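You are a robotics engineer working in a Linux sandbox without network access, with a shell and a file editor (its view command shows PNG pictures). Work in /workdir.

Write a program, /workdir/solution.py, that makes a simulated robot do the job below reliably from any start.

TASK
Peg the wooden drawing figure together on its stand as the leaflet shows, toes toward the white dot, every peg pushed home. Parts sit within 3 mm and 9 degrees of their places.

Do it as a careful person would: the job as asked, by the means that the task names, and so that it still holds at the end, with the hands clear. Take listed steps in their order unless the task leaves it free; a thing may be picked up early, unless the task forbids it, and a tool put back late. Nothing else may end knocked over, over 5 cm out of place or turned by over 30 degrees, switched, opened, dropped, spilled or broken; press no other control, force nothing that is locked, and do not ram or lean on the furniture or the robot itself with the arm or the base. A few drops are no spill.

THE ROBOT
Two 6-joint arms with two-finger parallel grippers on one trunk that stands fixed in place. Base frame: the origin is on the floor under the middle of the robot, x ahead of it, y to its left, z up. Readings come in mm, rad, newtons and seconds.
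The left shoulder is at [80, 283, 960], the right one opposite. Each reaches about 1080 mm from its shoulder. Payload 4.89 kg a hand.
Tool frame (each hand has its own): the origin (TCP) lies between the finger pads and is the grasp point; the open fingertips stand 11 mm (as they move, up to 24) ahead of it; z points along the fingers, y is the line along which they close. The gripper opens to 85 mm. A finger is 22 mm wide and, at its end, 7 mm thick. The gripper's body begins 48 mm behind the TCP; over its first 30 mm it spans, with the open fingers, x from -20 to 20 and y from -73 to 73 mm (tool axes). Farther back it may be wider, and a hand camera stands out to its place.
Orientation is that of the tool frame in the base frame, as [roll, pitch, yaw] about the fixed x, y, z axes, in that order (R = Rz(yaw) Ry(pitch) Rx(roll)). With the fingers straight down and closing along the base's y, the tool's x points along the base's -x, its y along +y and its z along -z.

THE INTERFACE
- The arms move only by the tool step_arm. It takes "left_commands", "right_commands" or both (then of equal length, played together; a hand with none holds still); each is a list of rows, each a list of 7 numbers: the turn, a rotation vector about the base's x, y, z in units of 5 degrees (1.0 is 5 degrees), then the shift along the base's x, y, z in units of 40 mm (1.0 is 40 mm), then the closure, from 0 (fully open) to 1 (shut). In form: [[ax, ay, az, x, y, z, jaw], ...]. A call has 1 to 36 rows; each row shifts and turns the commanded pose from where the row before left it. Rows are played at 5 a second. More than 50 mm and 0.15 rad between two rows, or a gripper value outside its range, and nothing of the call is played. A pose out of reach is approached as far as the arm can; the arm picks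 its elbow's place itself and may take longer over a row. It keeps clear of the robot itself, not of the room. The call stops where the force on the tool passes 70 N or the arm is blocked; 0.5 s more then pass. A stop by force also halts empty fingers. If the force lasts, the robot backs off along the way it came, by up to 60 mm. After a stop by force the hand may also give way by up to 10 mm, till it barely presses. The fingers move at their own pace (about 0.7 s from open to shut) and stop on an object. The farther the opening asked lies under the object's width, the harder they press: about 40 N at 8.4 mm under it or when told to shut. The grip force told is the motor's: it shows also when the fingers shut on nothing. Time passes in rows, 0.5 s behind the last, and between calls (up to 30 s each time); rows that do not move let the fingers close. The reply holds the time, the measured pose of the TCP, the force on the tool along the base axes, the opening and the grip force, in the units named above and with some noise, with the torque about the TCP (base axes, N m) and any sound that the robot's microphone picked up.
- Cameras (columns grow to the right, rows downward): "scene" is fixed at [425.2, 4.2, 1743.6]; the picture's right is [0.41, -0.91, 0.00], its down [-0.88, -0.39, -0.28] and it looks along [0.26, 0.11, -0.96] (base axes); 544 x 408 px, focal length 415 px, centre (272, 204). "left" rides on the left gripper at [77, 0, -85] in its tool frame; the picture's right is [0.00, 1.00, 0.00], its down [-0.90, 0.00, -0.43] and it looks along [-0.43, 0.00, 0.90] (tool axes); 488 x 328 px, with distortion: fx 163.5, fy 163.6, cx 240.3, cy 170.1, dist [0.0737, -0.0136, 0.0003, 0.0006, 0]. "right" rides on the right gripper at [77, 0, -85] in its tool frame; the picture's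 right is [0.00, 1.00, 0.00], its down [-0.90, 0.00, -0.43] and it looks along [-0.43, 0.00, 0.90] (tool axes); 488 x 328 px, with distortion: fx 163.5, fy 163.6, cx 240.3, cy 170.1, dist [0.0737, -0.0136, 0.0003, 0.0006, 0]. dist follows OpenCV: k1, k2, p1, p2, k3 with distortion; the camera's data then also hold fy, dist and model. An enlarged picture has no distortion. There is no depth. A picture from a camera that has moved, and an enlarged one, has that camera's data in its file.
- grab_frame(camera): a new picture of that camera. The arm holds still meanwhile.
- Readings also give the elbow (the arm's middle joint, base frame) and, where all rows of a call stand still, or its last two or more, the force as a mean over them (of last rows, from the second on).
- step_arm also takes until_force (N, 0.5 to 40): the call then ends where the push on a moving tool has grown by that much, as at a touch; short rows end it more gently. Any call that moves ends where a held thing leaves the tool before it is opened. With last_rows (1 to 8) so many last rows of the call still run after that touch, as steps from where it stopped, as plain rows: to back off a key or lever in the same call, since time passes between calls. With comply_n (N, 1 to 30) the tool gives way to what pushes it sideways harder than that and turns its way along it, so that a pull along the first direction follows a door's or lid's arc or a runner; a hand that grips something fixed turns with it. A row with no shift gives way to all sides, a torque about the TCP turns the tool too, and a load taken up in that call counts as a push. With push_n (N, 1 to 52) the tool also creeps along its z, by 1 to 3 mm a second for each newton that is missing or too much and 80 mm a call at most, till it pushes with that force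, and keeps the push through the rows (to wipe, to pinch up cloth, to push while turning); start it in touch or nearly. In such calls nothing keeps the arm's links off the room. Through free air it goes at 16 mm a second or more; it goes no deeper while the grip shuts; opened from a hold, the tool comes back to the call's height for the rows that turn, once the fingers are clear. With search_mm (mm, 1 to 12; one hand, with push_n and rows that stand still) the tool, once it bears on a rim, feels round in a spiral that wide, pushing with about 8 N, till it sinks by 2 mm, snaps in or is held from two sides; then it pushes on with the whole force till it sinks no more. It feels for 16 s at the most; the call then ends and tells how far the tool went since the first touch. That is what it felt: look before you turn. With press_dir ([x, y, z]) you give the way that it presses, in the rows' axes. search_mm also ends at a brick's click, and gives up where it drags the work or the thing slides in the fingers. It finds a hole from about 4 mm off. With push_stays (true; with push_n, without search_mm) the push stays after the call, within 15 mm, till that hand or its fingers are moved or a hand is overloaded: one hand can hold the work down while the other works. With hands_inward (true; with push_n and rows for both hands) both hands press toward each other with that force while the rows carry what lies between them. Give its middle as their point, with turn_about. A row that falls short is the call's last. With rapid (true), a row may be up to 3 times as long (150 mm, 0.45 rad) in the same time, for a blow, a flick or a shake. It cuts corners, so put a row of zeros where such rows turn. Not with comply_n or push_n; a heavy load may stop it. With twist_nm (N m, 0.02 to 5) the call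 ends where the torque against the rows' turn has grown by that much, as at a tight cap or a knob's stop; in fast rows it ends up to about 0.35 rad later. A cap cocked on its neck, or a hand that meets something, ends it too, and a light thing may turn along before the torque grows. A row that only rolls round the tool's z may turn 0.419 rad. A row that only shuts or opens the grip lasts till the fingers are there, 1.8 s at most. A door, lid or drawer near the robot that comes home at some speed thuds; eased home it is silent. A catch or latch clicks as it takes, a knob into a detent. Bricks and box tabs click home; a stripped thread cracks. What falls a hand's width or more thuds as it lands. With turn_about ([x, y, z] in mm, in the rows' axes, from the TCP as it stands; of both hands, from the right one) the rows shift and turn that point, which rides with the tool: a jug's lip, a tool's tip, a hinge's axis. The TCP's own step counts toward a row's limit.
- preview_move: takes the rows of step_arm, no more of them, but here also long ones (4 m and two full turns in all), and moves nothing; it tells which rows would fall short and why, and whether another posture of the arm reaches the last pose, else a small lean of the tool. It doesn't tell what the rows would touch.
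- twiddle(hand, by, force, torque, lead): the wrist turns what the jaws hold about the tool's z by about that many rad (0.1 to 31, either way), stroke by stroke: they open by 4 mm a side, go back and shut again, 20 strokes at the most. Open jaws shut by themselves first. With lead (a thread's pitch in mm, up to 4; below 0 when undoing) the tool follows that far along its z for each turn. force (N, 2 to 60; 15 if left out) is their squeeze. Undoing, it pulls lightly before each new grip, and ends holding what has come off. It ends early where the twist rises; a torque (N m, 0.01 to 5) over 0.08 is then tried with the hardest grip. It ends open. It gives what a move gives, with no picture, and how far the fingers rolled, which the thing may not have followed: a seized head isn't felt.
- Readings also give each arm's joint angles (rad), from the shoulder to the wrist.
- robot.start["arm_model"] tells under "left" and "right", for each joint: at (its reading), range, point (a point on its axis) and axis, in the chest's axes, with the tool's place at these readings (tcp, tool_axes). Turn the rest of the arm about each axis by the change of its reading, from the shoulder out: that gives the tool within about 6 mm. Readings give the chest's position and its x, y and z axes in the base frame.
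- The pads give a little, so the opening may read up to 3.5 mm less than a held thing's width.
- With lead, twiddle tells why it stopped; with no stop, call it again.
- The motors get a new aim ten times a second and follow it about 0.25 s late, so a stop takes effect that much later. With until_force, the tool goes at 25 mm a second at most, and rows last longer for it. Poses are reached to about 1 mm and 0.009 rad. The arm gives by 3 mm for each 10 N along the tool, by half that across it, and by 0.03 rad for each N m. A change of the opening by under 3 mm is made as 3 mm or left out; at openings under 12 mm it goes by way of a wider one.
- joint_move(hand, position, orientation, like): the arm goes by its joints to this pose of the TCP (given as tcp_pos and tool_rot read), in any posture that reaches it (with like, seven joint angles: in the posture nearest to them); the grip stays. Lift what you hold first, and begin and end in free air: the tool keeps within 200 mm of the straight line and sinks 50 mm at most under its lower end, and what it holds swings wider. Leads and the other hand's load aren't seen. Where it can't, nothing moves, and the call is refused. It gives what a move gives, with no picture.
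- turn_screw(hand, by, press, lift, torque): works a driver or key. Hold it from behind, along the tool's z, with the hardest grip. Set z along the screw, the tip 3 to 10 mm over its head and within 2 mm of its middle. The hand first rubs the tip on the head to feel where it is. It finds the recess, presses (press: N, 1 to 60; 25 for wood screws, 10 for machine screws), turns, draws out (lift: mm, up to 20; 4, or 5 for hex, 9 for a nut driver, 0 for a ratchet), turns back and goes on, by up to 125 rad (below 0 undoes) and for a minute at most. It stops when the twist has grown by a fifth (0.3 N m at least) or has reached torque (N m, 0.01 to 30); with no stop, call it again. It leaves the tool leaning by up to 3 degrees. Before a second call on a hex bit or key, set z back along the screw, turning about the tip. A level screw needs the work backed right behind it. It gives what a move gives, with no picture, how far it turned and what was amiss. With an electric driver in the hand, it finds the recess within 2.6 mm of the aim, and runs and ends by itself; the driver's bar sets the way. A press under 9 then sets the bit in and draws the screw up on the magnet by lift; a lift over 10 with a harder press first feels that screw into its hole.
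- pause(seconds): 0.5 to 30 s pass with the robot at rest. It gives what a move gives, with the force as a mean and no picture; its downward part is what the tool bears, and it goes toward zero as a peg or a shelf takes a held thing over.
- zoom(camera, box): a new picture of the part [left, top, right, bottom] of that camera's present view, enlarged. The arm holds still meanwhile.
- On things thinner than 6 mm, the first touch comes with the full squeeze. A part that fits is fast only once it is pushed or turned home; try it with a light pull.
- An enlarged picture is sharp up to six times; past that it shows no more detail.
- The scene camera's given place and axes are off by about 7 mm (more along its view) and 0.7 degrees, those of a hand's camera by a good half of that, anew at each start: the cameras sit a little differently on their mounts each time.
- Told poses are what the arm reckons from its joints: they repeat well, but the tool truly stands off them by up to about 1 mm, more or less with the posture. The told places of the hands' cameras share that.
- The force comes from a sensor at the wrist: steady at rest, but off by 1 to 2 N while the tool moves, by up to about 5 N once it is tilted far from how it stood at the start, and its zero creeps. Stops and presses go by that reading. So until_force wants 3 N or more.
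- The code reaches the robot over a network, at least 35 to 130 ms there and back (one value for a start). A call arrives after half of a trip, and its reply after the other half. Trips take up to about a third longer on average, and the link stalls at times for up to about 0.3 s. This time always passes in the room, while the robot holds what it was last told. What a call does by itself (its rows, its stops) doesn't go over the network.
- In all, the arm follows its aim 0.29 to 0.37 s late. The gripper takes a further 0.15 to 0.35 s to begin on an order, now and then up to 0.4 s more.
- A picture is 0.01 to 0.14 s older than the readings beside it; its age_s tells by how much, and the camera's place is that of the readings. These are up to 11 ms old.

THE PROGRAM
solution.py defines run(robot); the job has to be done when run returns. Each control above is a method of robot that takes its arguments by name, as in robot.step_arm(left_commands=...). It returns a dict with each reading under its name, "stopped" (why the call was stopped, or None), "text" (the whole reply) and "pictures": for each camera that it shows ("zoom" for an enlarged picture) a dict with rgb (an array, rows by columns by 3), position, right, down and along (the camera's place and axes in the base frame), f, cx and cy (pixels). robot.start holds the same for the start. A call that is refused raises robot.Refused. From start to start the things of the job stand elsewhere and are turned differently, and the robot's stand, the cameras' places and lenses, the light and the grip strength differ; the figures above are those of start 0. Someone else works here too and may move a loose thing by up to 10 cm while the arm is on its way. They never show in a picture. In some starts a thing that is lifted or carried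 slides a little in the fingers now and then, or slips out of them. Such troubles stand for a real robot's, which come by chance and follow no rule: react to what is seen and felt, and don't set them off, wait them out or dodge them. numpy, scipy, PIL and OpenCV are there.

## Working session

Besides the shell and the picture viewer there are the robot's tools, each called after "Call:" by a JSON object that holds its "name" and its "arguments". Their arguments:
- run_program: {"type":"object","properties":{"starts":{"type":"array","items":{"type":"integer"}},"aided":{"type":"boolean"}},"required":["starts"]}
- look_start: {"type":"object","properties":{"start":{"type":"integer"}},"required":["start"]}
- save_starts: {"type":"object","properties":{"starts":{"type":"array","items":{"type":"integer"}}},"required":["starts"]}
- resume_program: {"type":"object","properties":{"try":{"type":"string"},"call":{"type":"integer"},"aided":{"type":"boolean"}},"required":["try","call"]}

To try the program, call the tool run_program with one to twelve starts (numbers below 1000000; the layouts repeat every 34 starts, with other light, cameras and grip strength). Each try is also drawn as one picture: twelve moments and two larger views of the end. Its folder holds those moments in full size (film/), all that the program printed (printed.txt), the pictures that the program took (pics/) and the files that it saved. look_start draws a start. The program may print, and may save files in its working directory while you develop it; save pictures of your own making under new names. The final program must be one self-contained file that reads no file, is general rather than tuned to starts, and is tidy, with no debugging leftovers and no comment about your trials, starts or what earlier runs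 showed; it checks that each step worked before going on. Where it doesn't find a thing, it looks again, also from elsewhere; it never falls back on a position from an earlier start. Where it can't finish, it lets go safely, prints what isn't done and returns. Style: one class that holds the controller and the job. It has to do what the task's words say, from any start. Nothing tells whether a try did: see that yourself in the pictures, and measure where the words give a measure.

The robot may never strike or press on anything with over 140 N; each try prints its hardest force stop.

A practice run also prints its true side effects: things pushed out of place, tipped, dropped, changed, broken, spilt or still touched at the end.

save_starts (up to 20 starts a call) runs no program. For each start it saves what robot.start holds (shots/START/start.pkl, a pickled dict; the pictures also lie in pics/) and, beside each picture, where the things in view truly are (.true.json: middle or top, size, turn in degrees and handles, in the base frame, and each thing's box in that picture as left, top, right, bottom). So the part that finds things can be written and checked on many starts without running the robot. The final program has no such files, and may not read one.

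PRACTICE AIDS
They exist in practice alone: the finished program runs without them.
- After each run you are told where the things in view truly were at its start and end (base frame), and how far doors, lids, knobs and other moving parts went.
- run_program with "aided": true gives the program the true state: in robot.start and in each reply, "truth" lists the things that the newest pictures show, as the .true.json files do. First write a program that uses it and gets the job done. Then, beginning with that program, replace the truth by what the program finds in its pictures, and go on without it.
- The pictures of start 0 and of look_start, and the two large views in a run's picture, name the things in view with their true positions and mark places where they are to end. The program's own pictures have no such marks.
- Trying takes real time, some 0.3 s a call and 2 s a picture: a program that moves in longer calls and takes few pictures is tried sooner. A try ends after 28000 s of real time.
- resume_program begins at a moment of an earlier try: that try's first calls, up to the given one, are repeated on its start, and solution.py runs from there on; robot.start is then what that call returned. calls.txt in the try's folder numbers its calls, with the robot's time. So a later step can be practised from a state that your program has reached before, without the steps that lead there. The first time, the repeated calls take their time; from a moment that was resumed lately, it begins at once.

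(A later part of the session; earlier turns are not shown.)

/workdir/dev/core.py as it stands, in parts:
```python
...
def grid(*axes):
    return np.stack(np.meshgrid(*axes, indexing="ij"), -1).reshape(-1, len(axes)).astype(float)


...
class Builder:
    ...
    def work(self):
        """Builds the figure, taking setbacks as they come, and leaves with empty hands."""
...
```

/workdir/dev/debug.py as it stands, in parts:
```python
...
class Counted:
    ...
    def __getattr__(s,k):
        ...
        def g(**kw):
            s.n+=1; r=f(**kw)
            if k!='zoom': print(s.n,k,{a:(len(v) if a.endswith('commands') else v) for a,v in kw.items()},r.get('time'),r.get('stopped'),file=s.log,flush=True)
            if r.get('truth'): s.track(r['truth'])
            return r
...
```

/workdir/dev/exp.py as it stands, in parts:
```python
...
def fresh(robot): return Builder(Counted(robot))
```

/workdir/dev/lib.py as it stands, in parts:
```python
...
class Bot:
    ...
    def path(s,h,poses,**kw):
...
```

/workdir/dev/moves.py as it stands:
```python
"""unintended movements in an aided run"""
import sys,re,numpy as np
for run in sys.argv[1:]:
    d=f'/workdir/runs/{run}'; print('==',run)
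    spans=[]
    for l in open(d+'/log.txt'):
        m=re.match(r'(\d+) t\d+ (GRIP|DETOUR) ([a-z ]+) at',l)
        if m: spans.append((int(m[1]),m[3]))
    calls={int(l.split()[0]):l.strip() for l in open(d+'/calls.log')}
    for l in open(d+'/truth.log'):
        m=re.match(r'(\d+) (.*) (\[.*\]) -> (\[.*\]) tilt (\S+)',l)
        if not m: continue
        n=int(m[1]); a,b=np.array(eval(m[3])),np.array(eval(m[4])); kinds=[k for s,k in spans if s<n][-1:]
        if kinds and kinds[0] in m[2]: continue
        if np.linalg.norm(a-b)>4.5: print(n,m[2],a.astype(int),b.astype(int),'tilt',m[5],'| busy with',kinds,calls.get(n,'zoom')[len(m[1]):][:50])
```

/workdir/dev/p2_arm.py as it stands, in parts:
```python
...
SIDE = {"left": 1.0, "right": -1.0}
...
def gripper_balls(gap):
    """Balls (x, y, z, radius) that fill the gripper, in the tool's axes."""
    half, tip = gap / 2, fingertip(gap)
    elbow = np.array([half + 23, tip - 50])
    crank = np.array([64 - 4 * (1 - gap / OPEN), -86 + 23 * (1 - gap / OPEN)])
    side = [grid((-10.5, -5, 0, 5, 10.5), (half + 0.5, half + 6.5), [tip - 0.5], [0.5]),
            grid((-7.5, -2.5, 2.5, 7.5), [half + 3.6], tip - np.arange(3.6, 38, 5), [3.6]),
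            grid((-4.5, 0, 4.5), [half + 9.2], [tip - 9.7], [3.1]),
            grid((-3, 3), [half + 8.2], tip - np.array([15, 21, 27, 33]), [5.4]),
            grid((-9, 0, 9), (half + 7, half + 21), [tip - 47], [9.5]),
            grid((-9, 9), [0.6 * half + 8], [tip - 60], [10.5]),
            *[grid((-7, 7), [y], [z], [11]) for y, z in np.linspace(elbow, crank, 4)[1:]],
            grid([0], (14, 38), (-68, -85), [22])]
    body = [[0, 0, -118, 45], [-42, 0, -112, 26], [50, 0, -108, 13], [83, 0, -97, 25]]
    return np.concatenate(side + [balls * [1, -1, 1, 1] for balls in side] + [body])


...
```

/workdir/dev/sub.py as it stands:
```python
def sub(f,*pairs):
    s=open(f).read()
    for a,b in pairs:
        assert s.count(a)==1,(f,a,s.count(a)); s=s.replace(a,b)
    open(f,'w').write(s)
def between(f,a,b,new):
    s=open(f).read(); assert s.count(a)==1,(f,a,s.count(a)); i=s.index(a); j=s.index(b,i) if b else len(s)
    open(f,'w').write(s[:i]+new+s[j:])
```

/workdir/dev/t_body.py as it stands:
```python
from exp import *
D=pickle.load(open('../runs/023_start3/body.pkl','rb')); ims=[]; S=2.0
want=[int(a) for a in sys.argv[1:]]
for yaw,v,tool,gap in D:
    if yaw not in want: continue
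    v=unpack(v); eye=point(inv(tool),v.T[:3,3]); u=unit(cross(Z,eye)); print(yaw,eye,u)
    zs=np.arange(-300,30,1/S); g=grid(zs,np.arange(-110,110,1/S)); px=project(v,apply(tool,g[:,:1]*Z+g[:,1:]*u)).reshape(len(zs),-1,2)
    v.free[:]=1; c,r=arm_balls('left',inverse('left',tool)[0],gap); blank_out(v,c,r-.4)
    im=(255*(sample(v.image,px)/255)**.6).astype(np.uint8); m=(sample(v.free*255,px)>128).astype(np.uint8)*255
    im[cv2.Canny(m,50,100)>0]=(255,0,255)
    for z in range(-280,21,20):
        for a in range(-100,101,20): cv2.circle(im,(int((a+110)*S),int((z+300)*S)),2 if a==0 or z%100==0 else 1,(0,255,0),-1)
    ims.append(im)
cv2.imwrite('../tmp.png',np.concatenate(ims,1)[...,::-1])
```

View /workdir/tmp.png

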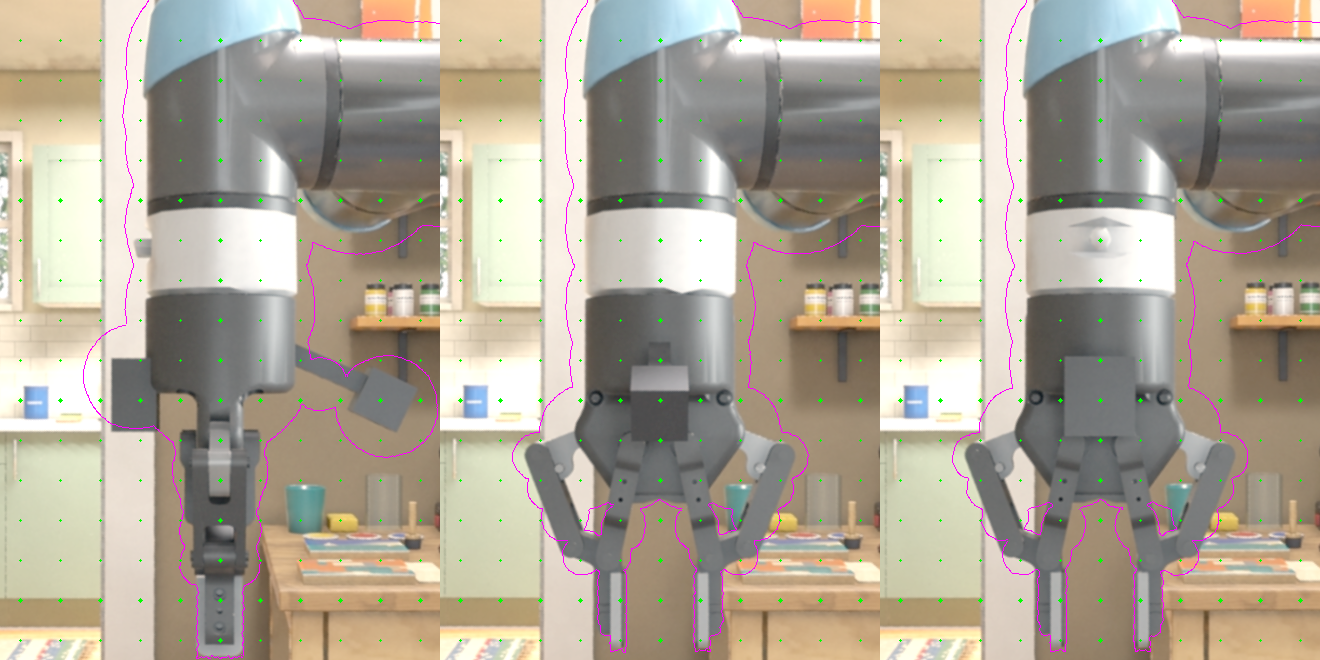

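```bash
cd /workdir/dev; python - <<'E'
from sub import *
sub('p2_arm.py',("np.linspace(elbow, crank, 4)[1:]],","np.linspace(elbow, crank, 5)[1:]],"),
("""            grid([0], (14, 38), (-68, -85), [22])]
    body = [[0, 0, -118, 45], [-42, 0, -112, 26], [50, 0, -108, 13], [83, 0, -97, 25]]""",
"""            grid([0], (14, 38), (-68, -85), [22]),
            grid([-42], [7], (-94, -111), [16.5])]
    body = [[0, 0, -118, 45], [52, 0, -114, 14], [82, 0, -99, 24]]"""))
sub('debug.py',("r.get('time'),r.get('stopped'),file","r.get('time'),*[r.get(h+k) for h in SIDE if h+'_commands' in kw for k in('_tcp_pos','_force','_finger_gap')],str(r.get('stopped'))[:110],file"))
E
sh build.sh; python t_body.py 45 135 -45; cat > ../solution.py <<'E'
import sys; sys.path.insert(0,'/workdir/dev')
from exp import *
def run(robot):
    fresh(robot).work()
E
python -m pyflakes core.py 2>/dev/null | head
```

```text
45 [ 394.74 -398.62 -109.27] [ 0.71  0.7  -0.  ]
135 [ 394.68  397.53 -111.46] [-0.71  0.7   0.  ]
-45 [-397.24 -394.43 -109.47] [ 0.7  -0.71  0.  ]
```

Call:
{"name": "run_program", "arguments": {"starts": [0,2,4,8,10,11], "aided": true}}

```text
start 0: the program ran to its end; ended at 1735 s after 1759 calls; force stops 0; side effects: none; picture: runs/024_start0/film.png
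truly, at the start (base frame, mm): figure stand middle [805.0, 150.0, 748.0], turned -90.0 degrees; wooden foot middle [724.0, 257.0, 753.0], turned 148.0 degrees; wooden shin middle [690.0, 463.0, 772.0], turned -90.0 degrees; wooden thigh middle [649.0, 498.0, 747.0], turned 127.0 degrees; wooden foot middle [914.0, 27.0, 753.0], turned 2.0 degrees; wooden shin middle [880.0, -163.0, 772.0], turned -90.0 degrees; wooden thigh middle [938.0, -137.0, 747.0], turned 171.0 degrees; wooden pelvis middle [827.0, 325.0, 757.0], turned 108.0 degrees; waist ball middle [642.0, -81.0, 752.0], turned 54.0 degrees; wooden chest middle [656.0, 188.0, 767.0], turned -69.0 degrees; wooden neck middle [752.0, 387.0, 750.0], turned 74.0 degrees; wooden head middle [699.0, 79.0, 758.0], turned -80.0 degrees; red beret middle [915.0, 164.0, 749.0], turned -22.0 degrees; wooden upper arm middle [845.0, 396.0, 764.0], turned 169.0 degrees; wooden forearm middle [644.0, 362.0, 760.0], turned -178.0 degrees; wooden hand middle [690.0, 385.0, 758.0], turned -90.0 degrees
truly, at the end (base frame, mm): figure stand middle [807.0, 151.0, 748.0], turned -90.0 degrees; wooden foot middle [798.0, 138.0, 763.0], turned -90.0 degrees; wooden shin middle [807.0, 138.0, 801.0], turned 2.0 degrees; wooden thigh middle [807.0, 163.0, 858.0], turned 45.0 degrees; wooden foot middle [798.0, 163.0, 763.0], turned -90.0 degrees; wooden shin middle [807.0, 163.0, 801.0], turned -162.0 degrees; wooden thigh middle [807.0, 138.0, 858.0], turned 150.0 degrees; wooden pelvis middle [807.0, 150.0, 902.0], turned -90.0 degrees; waist ball middle [807.0, 150.0, 925.0], turned 144.0 degrees; wooden chest middle [711.0, 158.0, 751.0], turned -51.0 degrees; wooden neck middle [752.0, 387.0, 750.0], turned 74.0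 degrees; wooden head middle [699.0, 79.0, 758.0], turned -80.0 degrees; red beret middle [915.0, 164.0, 749.0], turned -22.0 degrees; wooden upper arm middle [845.0, 396.0, 764.0], turned 169.0 degrees; wooden forearm middle [644.0, 362.0, 760.0], turned -178.0 degrees; wooden hand middle [690.0, 385.0, 758.0], turned -90.0 degrees
Not done: chest, neck, head, beret, upper arm, upper arm, forearm, forearm, hand, hand (the left hand did not get hold of the chest).

start 2: the program ran to its end; ended at 1659 s after 1720 calls; force stops 0; side effects: none; picture: runs/024_start2/film.png
truly, at the start (base frame, mm): figure stand middle [830.0, -9.0, 748.0], turned -177.0 degrees; wooden foot middle [665.0, -15.0, 753.0], turned -60.0 degrees; wooden shin middle [690.0, 313.0, 772.0], turned -90.0 degrees; wooden thigh middle [812.0, 322.0, 747.0], turned 170.0 degrees; wooden foot middle [619.0, -42.0, 753.0], turned 8.0 degrees; wooden shin middle [880.0, -313.0, 772.0], turned -90.0 degrees; wooden thigh middle [652.0, -218.0, 747.0], turned 179.0 degrees; wooden pelvis middle [679.0, 32.0, 757.0], turned 12.0 degrees; waist ball middle [654.0, -325.0, 752.0], turned -32.0 degrees; wooden chest middle [829.0, -157.0, 751.0], turned 83.0 degrees; wooden neck middle [739.0, 113.0, 750.0], turned 128.0 degrees; wooden head middle [926.0, -62.0, 758.0], turned 78.0 degrees; red beret middle [685.0, 102.0, 749.0], turned -112.0 degrees; wooden upper arm middle [737.0, 164.0, 764.0], turned 126.0 degrees; wooden forearm middle [777.0, 361.0, 760.0], turned 38.0 degrees; wooden hand middle [690.0, 235.0, 758.0], turned -90.0 degrees
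truly, at the end (base frame, mm): figure stand middle [828.0, -7.0, 748.0], turned -176.0 degrees; wooden foot middle [815.0, 1.0, 763.0], turned -176.0 degrees; wooden shin middle [816.0, -8.0, 801.0], turned -87.0 degrees; wooden thigh middle [841.0, -6.0, 858.0], turned -10.0 degrees; wooden foot middle [840.0, 3.0, 763.0], turned -177.0 degrees; wooden shin middle [841.0, -6.0, 801.0], turned -9.0 degrees; wooden thigh middle [816.0, -8.0, 858.0], turned 94.0 degrees; wooden pelvis middle [828.0, -7.0, 902.0], turned 4.0 degrees; waist ball middle [828.0, -7.0, 925.0], turned -29.0 degrees; wooden chest middle [829.0, -161.0, 751.0], turned 80.0 degrees; wooden neck middle [739.0, 113.0, 750.0], turned 128.0 degrees; wooden head middle [926.0, -62.0, 758.0], turned 78.0 degrees; red beret middle [685.0, 102.0, 749.0], turned -112.0 degrees; wooden upper arm middle [737.0, 164.0, 764.0], turned 126.0 degrees; wooden forearm middle [777.0, 361.0, 760.0], turned 38.0 degrees; wooden hand middle [690.0, 235.0, 758.0], turned -90.0 degrees
Not done: chest, neck, head, beret, upper arm, upper arm, forearm, forearm, hand, hand (the right hand did not get hold of the chest).

start 4: the program ran to its end; ended at 1528 s after 1160 calls; force stops 0; side effects: none; picture: runs/024_start4/film.png
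truly, at the start (base frame, mm): figure stand middle [839.0, 117.0, 748.0], turned 73.0 degrees; wooden foot middle [883.0, 256.0, 753.0], turned 132.0 degrees; wooden shin middle [740.0, 413.0, 772.0], turned -90.0 degrees; wooden thigh middle [884.0, 421.0, 747.0], turned 39.0 degrees; wooden foot middle [660.0, 105.0, 753.0], turned -118.0 degrees; wooden shin middle [930.0, -213.0, 772.0], turned -90.0 degrees; wooden thigh middle [918.0, -250.0, 748.0], turned -85.0 degrees; wooden pelvis middle [890.0, 309.0, 758.0], turned -21.0 degrees; waist ball middle [720.0, -251.0, 752.0], turned -19.0 degrees; wooden chest middle [883.0, -21.0, 767.0], turned 171.0 degrees; wooden neck middle [736.0, 179.0, 750.0], turned 91.0 degrees; wooden head middle [709.0, 4.0, 758.0], turned 55.0 degrees; red beret middle [961.0, 355.0, 748.0], turned 95.0 degrees; wooden upper arm middle [785.0, 250.0, 764.0], turned -81.0 degrees; wooden forearm middle [676.0, 255.0, 760.0], turned -177.0 degrees; wooden hand middle [740.0, 335.0, 758.0], turned -90.0 degrees
truly, at the end (base frame, mm): figure stand middle [839.0, 117.0, 748.0], turned 73.0 degrees; wooden foot middle [843.0, 103.0, 763.0], turned 72.0 degrees; wooden shin middle [842.0, 129.0, 801.0], turned -20.0 degrees; wooden thigh middle [843.0, 129.0, 858.0], turned -101.0 degrees; wooden foot middle [851.0, 126.0, 763.0], turned 72.0 degrees; wooden shin middle [835.0, 105.0, 801.0], turned 31.0 degrees; wooden thigh middle [835.0, 105.0, 858.0], turned 160.0 degrees; wooden pelvis middle [839.0, 117.0, 902.0], turned 73.0 degrees; waist ball middle [839.0, 117.0, 925.0], turned 158.0 degrees; wooden chest middle [839.0, 117.0, 958.0], turned 72.0 degrees; wooden neck middle [839.0, 117.0, 985.0], turned -134.0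 degrees; wooden head middle [839.0, 117.0, 1007.0], turned 166.0 degrees; red beret middle [839.0, 117.0, 1028.0], turned 76.0 degrees; wooden upper arm middle [826.0, 77.0, 997.0], turned 72.0 degrees; wooden forearm middle [858.0, 178.0, 1030.0], turned -31.0 degrees; wooden hand middle [863.0, 194.0, 1054.0], turned -110.0 degrees
The figure stands whole on its stand.

start 8: the program ran to its end; ended at 1476 s after 1235 calls; force stops 0; side effects: none; picture: runs/024_start8/film.png
truly, at the start (base frame, mm): figure stand middle [725.0, -2.0, 748.0], turned -111.0 degrees; wooden foot middle [914.0, 200.0, 753.0], turned 24.0 degrees; wooden shin middle [690.0, 313.0, 772.0], turned -90.0 degrees; wooden thigh middle [943.0, 265.0, 765.0], turned 176.0 degrees; wooden foot middle [921.0, -42.0, 753.0], turned 149.0 degrees; wooden shin middle [880.0, -313.0, 772.0], turned -90.0 degrees; wooden thigh middle [624.0, -256.0, 747.0], turned -123.0 degrees; wooden pelvis middle [817.0, 252.0, 757.0], turned -95.0 degrees; waist ball middle [714.0, -379.0, 752.0], turned -82.0 degrees; wooden chest middle [834.0, -143.0, 767.0], turned -83.0 degrees; wooden neck middle [825.0, 206.0, 750.0], turned -101.0 degrees; wooden head middle [606.0, 77.0, 750.0], turned 45.0 degrees; red beret middle [913.0, 80.0, 749.0], turned 147.0 degrees; wooden upper arm middle [782.0, 118.0, 764.0], turned -55.0 degrees; wooden forearm middle [643.0, 274.0, 760.0], turned -13.0 degrees; wooden hand middle [690.0, 235.0, 758.0], turned -90.0 degrees
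truly, at the end (base frame, mm): figure stand middle [725.0, -3.0, 748.0], turned -112.0 degrees; wooden foot middle [712.0, -11.0, 763.0], turned -112.0 degrees; wooden shin middle [721.0, -14.0, 801.0], turned 153.0 degrees; wooden thigh middle [730.0, 9.0, 858.0], turned 139.0 degrees; wooden foot middle [722.0, 12.0, 763.0], turned -112.0 degrees; wooden shin middle [730.0, 9.0, 801.0], turned -22.0 degrees; wooden thigh middle [721.0, -14.0, 858.0], turned 146.0 degrees; wooden pelvis middle [725.0, -3.0, 902.0], turned -112.0 degrees; waist ball middle [725.0, -3.0, 925.0], turned -19.0 degrees; wooden chest middle [725.0, -3.0, 958.0], turned -112.0 degrees; wooden neck middle [725.0, -3.0, 985.0], turned -43.0 degrees; wooden head middle [725.0, -3.0, 1007.0], turned 123.0 degrees; red beret middle [725.0, -3.0, 1028.0], turned 168.0 degrees; wooden upper arm middle [741.0, 36.0, 997.0], turned 67.0 degrees; wooden forearm middle [750.0, 56.0, 1029.0], turned -149.0 degrees; wooden hand middle [757.0, 73.0, 1053.0], turned -118.0 degrees
The figure stands whole on its stand.

start 10: the program ran to its end; ended at 1830 s after 1770 calls; force stops 0; side effects: none; picture: runs/024_start10/film.png
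truly, at the start (base frame, mm): figure stand middle [772.0, 79.0, 748.0], turned 180.0 degrees; wooden foot middle [743.0, 224.0, 753.0], turned 51.0 degrees; wooden shin middle [690.0, 363.0, 772.0], turned -90.0 degrees; wooden thigh middle [820.0, 356.0, 747.0], turned 25.0 degrees; wooden foot middle [901.0, -1.0, 753.0], turned 30.0 degrees; wooden shin middle [880.0, -263.0, 772.0], turned -90.0 degrees; wooden thigh middle [835.0, -258.0, 747.0], turned 14.0 degrees; wooden pelvis middle [732.0, 284.0, 757.0], turned -60.0 degrees; waist ball middle [948.0, -212.0, 744.0], turned -179.0 degrees; wooden chest middle [741.0, -45.0, 751.0], turned 147.0 degrees; wooden neck middle [724.0, 166.0, 750.0], turned 64.0 degrees; wooden head middle [653.0, -19.0, 758.0], turned 140.0 degrees; red beret middle [914.0, 255.0, 749.0], turned -16.0 degrees; wooden upper arm middle [826.0, 188.0, 764.0], turned 27.0 degrees; wooden forearm middle [644.0, 358.0, 760.0], turned -26.0 degrees; wooden hand middle [690.0, 285.0, 758.0], turned -90.0 degrees
truly, at the end (base frame, mm): figure stand middle [772.0, 79.0, 748.0], turned 180.0 degrees; wooden foot middle [760.0, 88.0, 763.0], turned -179.0 degrees; wooden shin middle [785.0, 79.0, 801.0], turned -77.0 degrees; wooden thigh middle [785.0, 79.0, 858.0], turned -29.0 degrees; wooden foot middle [785.0, 88.0, 763.0], turned 180.0 degrees; wooden shin middle [760.0, 80.0, 801.0], turned -85.0 degrees; wooden thigh middle [760.0, 80.0, 858.0], turned 91.0 degrees; wooden pelvis middle [772.0, 79.0, 902.0], turned 179.0 degrees; waist ball middle [772.0, 79.0, 925.0], turned -180.0 degrees; wooden chest middle [738.0, -46.0, 751.0], turned 148.0 degrees; wooden neck middle [724.0, 166.0, 750.0], turned 64.0 degrees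; wooden head middle [653.0, -19.0, 758.0], turned 140.0 degrees; red beret middle [914.0, 255.0, 749.0], turned -16.0 degrees; wooden upper arm middle [826.0, 188.0, 764.0], turned 27.0 degrees; wooden forearm middle [644.0, 358.0, 760.0], turned -26.0 degrees; wooden hand middle [690.0, 285.0, 758.0], turned -90.0 degrees
Not done: chest, neck, head, beret, upper arm, upper arm, forearm, forearm, hand, hand (the left hand did not get hold of the chest).

start 11: the program ran to its end; ended at 1907 s after 1481 calls; force stops 0; side effects: none; picture: runs/024_start11/film.png
truly, at the start (base frame, mm): figure stand middle [775.0, 186.0, 748.0], turned -17.0 degrees; wooden foot middle [958.0, 172.0, 753.0], turned -158.0 degrees; wooden shin middle [740.0, 463.0, 772.0], turned -90.0 degrees; wooden thigh middle [944.0, 507.0, 747.0], turned -101.0 degrees; wooden foot middle [766.0, 31.0, 753.0], turned 15.0 degrees; wooden shin middle [930.0, -163.0, 772.0], turned -90.0 degrees; wooden thigh middle [972.0, -107.0, 749.0], turned 81.0 degrees; wooden pelvis middle [787.0, 306.0, 757.0], turned -167.0 degrees; waist ball middle [841.0, -208.0, 752.0], turned -122.0 degrees; wooden chest middle [657.0, -52.0, 759.0], turned 130.0 degrees; wooden neck middle [880.0, 165.0, 750.0], turned 146.0 degrees; wooden head middle [656.0, -197.0, 750.0], turned 56.0 degrees; red beret middle [969.0, 361.0, 748.0], turned -152.0 degrees; wooden upper arm middle [889.0, 380.0, 764.0], turned -39.0 degrees; wooden forearm middle [675.0, 177.0, 760.0], turned 60.0 degrees; wooden hand middle [740.0, 385.0, 758.0], turned -90.0 degrees
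truly, at the end (base frame, mm): figure stand middle [775.0, 185.0, 748.0], turned -17.0 degrees; wooden foot middle [784.0, 173.0, 763.0], turned -17.0 degrees; wooden shin middle [786.0, 181.0, 801.0], turned -114.0 degrees; wooden thigh middle [763.0, 188.0, 858.0], turned -37.0 degrees; wooden foot middle [760.0, 180.0, 763.0], turned -17.0 degrees; wooden shin middle [763.0, 188.0, 801.0], turned -43.0 degrees; wooden thigh middle [786.0, 181.0, 858.0], turned 1.0 degrees; wooden pelvis middle [774.0, 185.0, 902.0], turned 163.0 degrees; waist ball middle [775.0, 185.0, 925.0], turned 117.0 degrees; wooden chest middle [775.0, 185.0, 958.0], turned 163.0 degrees; wooden head middle [775.0, 185.0, 1007.0], turned 39.0 degrees; red beret middle [775.0, 185.0, 1028.0], turned 111.0 degrees; wooden upper arm middle [735.0, 197.0, 997.0], turned 76.0 degrees; wooden forearm middle [835.0, 167.0, 1030.0], turned 52.0 degrees; wooden hand middle [851.0, 162.0, 1054.0], turned -11.0 degrees; wooden upper arm middle [814.0, 173.0, 997.0], turned -169.0 degrees
The figure stands whole on its stand.
```

```bash
cd /workdir
for s in 0 2 10; do echo == $s; grep -a "GRIP chest\|DETOUR\|GRIP none\| miss\|RESEAT" runs/024_start$s/log.txt | cut -c1-130 | head -12; done; for s in 4 8 11; do echo == $s;  grep -a "DETOUR\| miss\|SETB\|RESEAT\|GRIP chest" runs/024_start$s/log.txt | cut -c1-130; done
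```

```text
== 0
644 t802 GRIP chest at[656 188 773] t0>0 l0/w29/d19/x0=0.9
710 t857 GRIP chest at[708 149 752] t85>0 l82/w75/d3/x-0=3.8
724 t876   miss None 78.5 74.98
789 t919 GRIP chest at[708 149 752] t85>0 l82/w75/d3/x-0=3.8
805 t947   miss None 78.0 74.98
864 t982 GRIP chest at[708 150 752] t85>0 l82/w75/d3/x-0=3.7
879 t1004   miss None 78.0 74.98
939 t1038 GRIP chest at[707 150 752] t85>0 l82/w75/d3/x-0=3.7
953 t1066   miss None 78.5 74.98
1012 t1106 GRIP chest at[707 150 752] t85>0 l82/w75/d3/x-0=3.7
1025 t1125   miss None 78.5 74.98
1087 t1175 GRIP chest at[707 150 752] t85>0 l82/w75/d3/x-0=3.7
== 2
446 t538 GRIP none
446 t538 DETOUR thigh at[652 -212 748] t85>88 r90/w70/d5/x-6=5.4
624 t757 GRIP chest at[836 -158 753] t76>0 r60/w75/d5/x-7=3.8
639 t779   miss None 78.3 74.98
701 t814 GRIP chest at[836 -158 753] t76>0 r60/w75/d5/x-7=3.7
714 t836   miss None 78.3 74.98
773 t873 GRIP chest at[836 -159 753] t76>0 r60/w75/d5/x-7=3.7
787 t895   miss None 78.3 74.98
846 t938 GRIP chest at[835 -159 753] t76>0 r60/w75/d5/x-7=3.7
859 t959   miss None 78.3 74.98
918 t992 GRIP chest at[835 -159 753] t76>0 r60/w75/d5/x-7=3.7
930 t1012   miss None 78.3 74.98
== 10
607 t685 GRIP chest at[744 -41 751] t81>0 l53/w75/d3/x7=4.1
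622 t714   miss None 78.4 74.98
686 t768 GRIP chest at[744 -41 751] t81>0 l53/w75/d3/x7=4.0
701 t790   miss None 78.4 74.98
762 t840 GRIP chest at[743 -41 751] t81>0 l53/w75/d3/x7=4.1
778 t864   miss None 78.4 74.98
840 t915 GRIP chest at[743 -41 751] t81>0 l53/w75/d5/x7=4.2
856 t937   miss None 78.4 74.98
920 t988 GRIP chest at[743 -40 751] t85>0 l60/w75/d3/x7=4.6
936 t1018   miss None 78.4 74.98
1051 t1098 GRIP chest at[743 -40 751] t85>0 l60/w75/d3/x7=4.5
1066 t1123   miss None 78.4 74.98
== 4
598 t792 GRIP chest at[883 -22 774] t0>0 l30/w29/d19/x-1=1.1
== 8
247 t297   SETBACK the foot is not where it was
677 t775 GRIP chest at[834 -143 774] t0>0 l53/w29/d12/x1=1.1
== 11
195 t237   SETBACK the left arm was stopped on its way: stopped in row 6 (left hand): the held thing left the
326 t382 DETOUR foot at[763 74 752] t89>0 l45/w17/d10/x5=3.2
538 t689   SETBACK the left arm was stopped on its way: stopped in row 24 (left hand): the held thing left th
640 t796 DETOUR thigh at[977 -109 749] t97>88 r120/w21/d5/x7=5.0
658 t832   SETBACK the right arm was stopped on its way: stopped in row 16 (right hand): the held thing left 
711 t880 DETOUR thigh at[863 -20 748] t85>88 r90/w70/d5/x6=5.5
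908 t1149 GRIP chest at[657 -53 766] t0>0 l0/w29/d19/x0=0.9
```

```bash
cd /workdir; python dev/moves.py 024_start0 024_start2 024_start4 024_start8 024_start10 024_start11 2>&1 | cut -c1-190 | head -40; grep -a chest runs/024_start0/truth.log | head -8
```

```text
== 024_start0
260 wooden chest [656 188 767] [712 153 751] tilt 85 | busy with ['foot']  step_arm {'right_commands': 4} 330.0 [680.9, 213.
== 024_start2
== 024_start4
== 024_start8
669 wooden thigh [731   9 859] [726  10 858] tilt 3 | busy with ['waist']  step_arm {'right_commands': 1} 771.1 [725.0, -3.2
669 wooden pelvis [725  -3 903] [719   0 902] tilt 3 | busy with ['waist']  step_arm {'right_commands': 1} 771.1 [725.0, -3.2
670 wooden pelvis [719   0 902] [725  -3 902] tilt 0 | busy with ['waist']  step_arm {'right_commands': 9} 773.7 [724.1, -3.8
== 024_start10
== 024_start11
1 NEW wooden chest [656.0, 188.0, 767.0]
260 wooden chest [656.0, 188.0, 767.0] -> [712.0, 153.0, 751.0] tilt 85 yaw -46.0
1317 wooden chest [712.0, 153.0, 751.0] -> [711.0, 156.0, 751.0] tilt 85 yaw -50.0
```

```bash
cd /workdir; ls dev runs | head -120; wc -l dev/p[1-9]_*.py
```

```text
dev:
__pycache__
build.sh
cal1.npy
core.py
data.py
debug.py
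exp.py
exp_body.py
exp_grip.py
exp_hook.py
fit_all.py
fit_beret.py
fit_chest.py
fit_foot.py
fit_stand.py
fitparts.py
fitshape.py
frompics.py
kin.py
lib.py
moves.py
p1_geometry.py
p2_arm.py
p3_vision.py
p4_survey.py
p5_robot.py
p6_plan.py
p7_job.bak020
p7_job.py
refit.py
sub.py
t_ba.py
t_bite.py
t_body.py
t_calib.py
t_dbg.py
t_det.py
t_find.py
t_grip.py
t_knock.py
t_leaf.py
t_leaf2.py
t_low.py
t_miss.py
t_plan.py
t_plan2.py
t_plan3.py
t_plan4.py
t_plan5.py
t_rec.py
t_tries.py
t_viewerr.py
v1.py
v2.py
v3.py
v4.py
v5.py
v6.py
v7.py
v8.py
v9.py

runs:
002_start1
003_start1
004_start1
005_start1
006_start1
007_start5
008_start10
008_start13
008_start3
008_start7
008_start8
008_start9
010_start0
010_start1
010_start11
010_start12
010_start13
010_start14
010_start15
010_start16
010_start18
010_start19
010_start2
010_start4
011_start1
011_start17
011_start6
011_start7
012_start1
013_start1
014_start1
015_start1
016_start1
017_start1
018_start1
019_start1
019_start17
019_start6
019_start7
020_start1
020_start17
020_start3
020_start6
020_start7
020_start9
021_start3
021_start6
021_start9
022_start1
022_start3
022_start7
022_start9
023_start3
024_start0
024_start10
024_start11
   300 dev/p1_geometry.py
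   170 dev/p2_arm.py
   290 dev/p3_vision.py
   251 dev/p4_survey.py
   445 dev/p5_robot.py
   124 dev/p6_plan.py
   555 dev/p7_job.py
  2135 total
```

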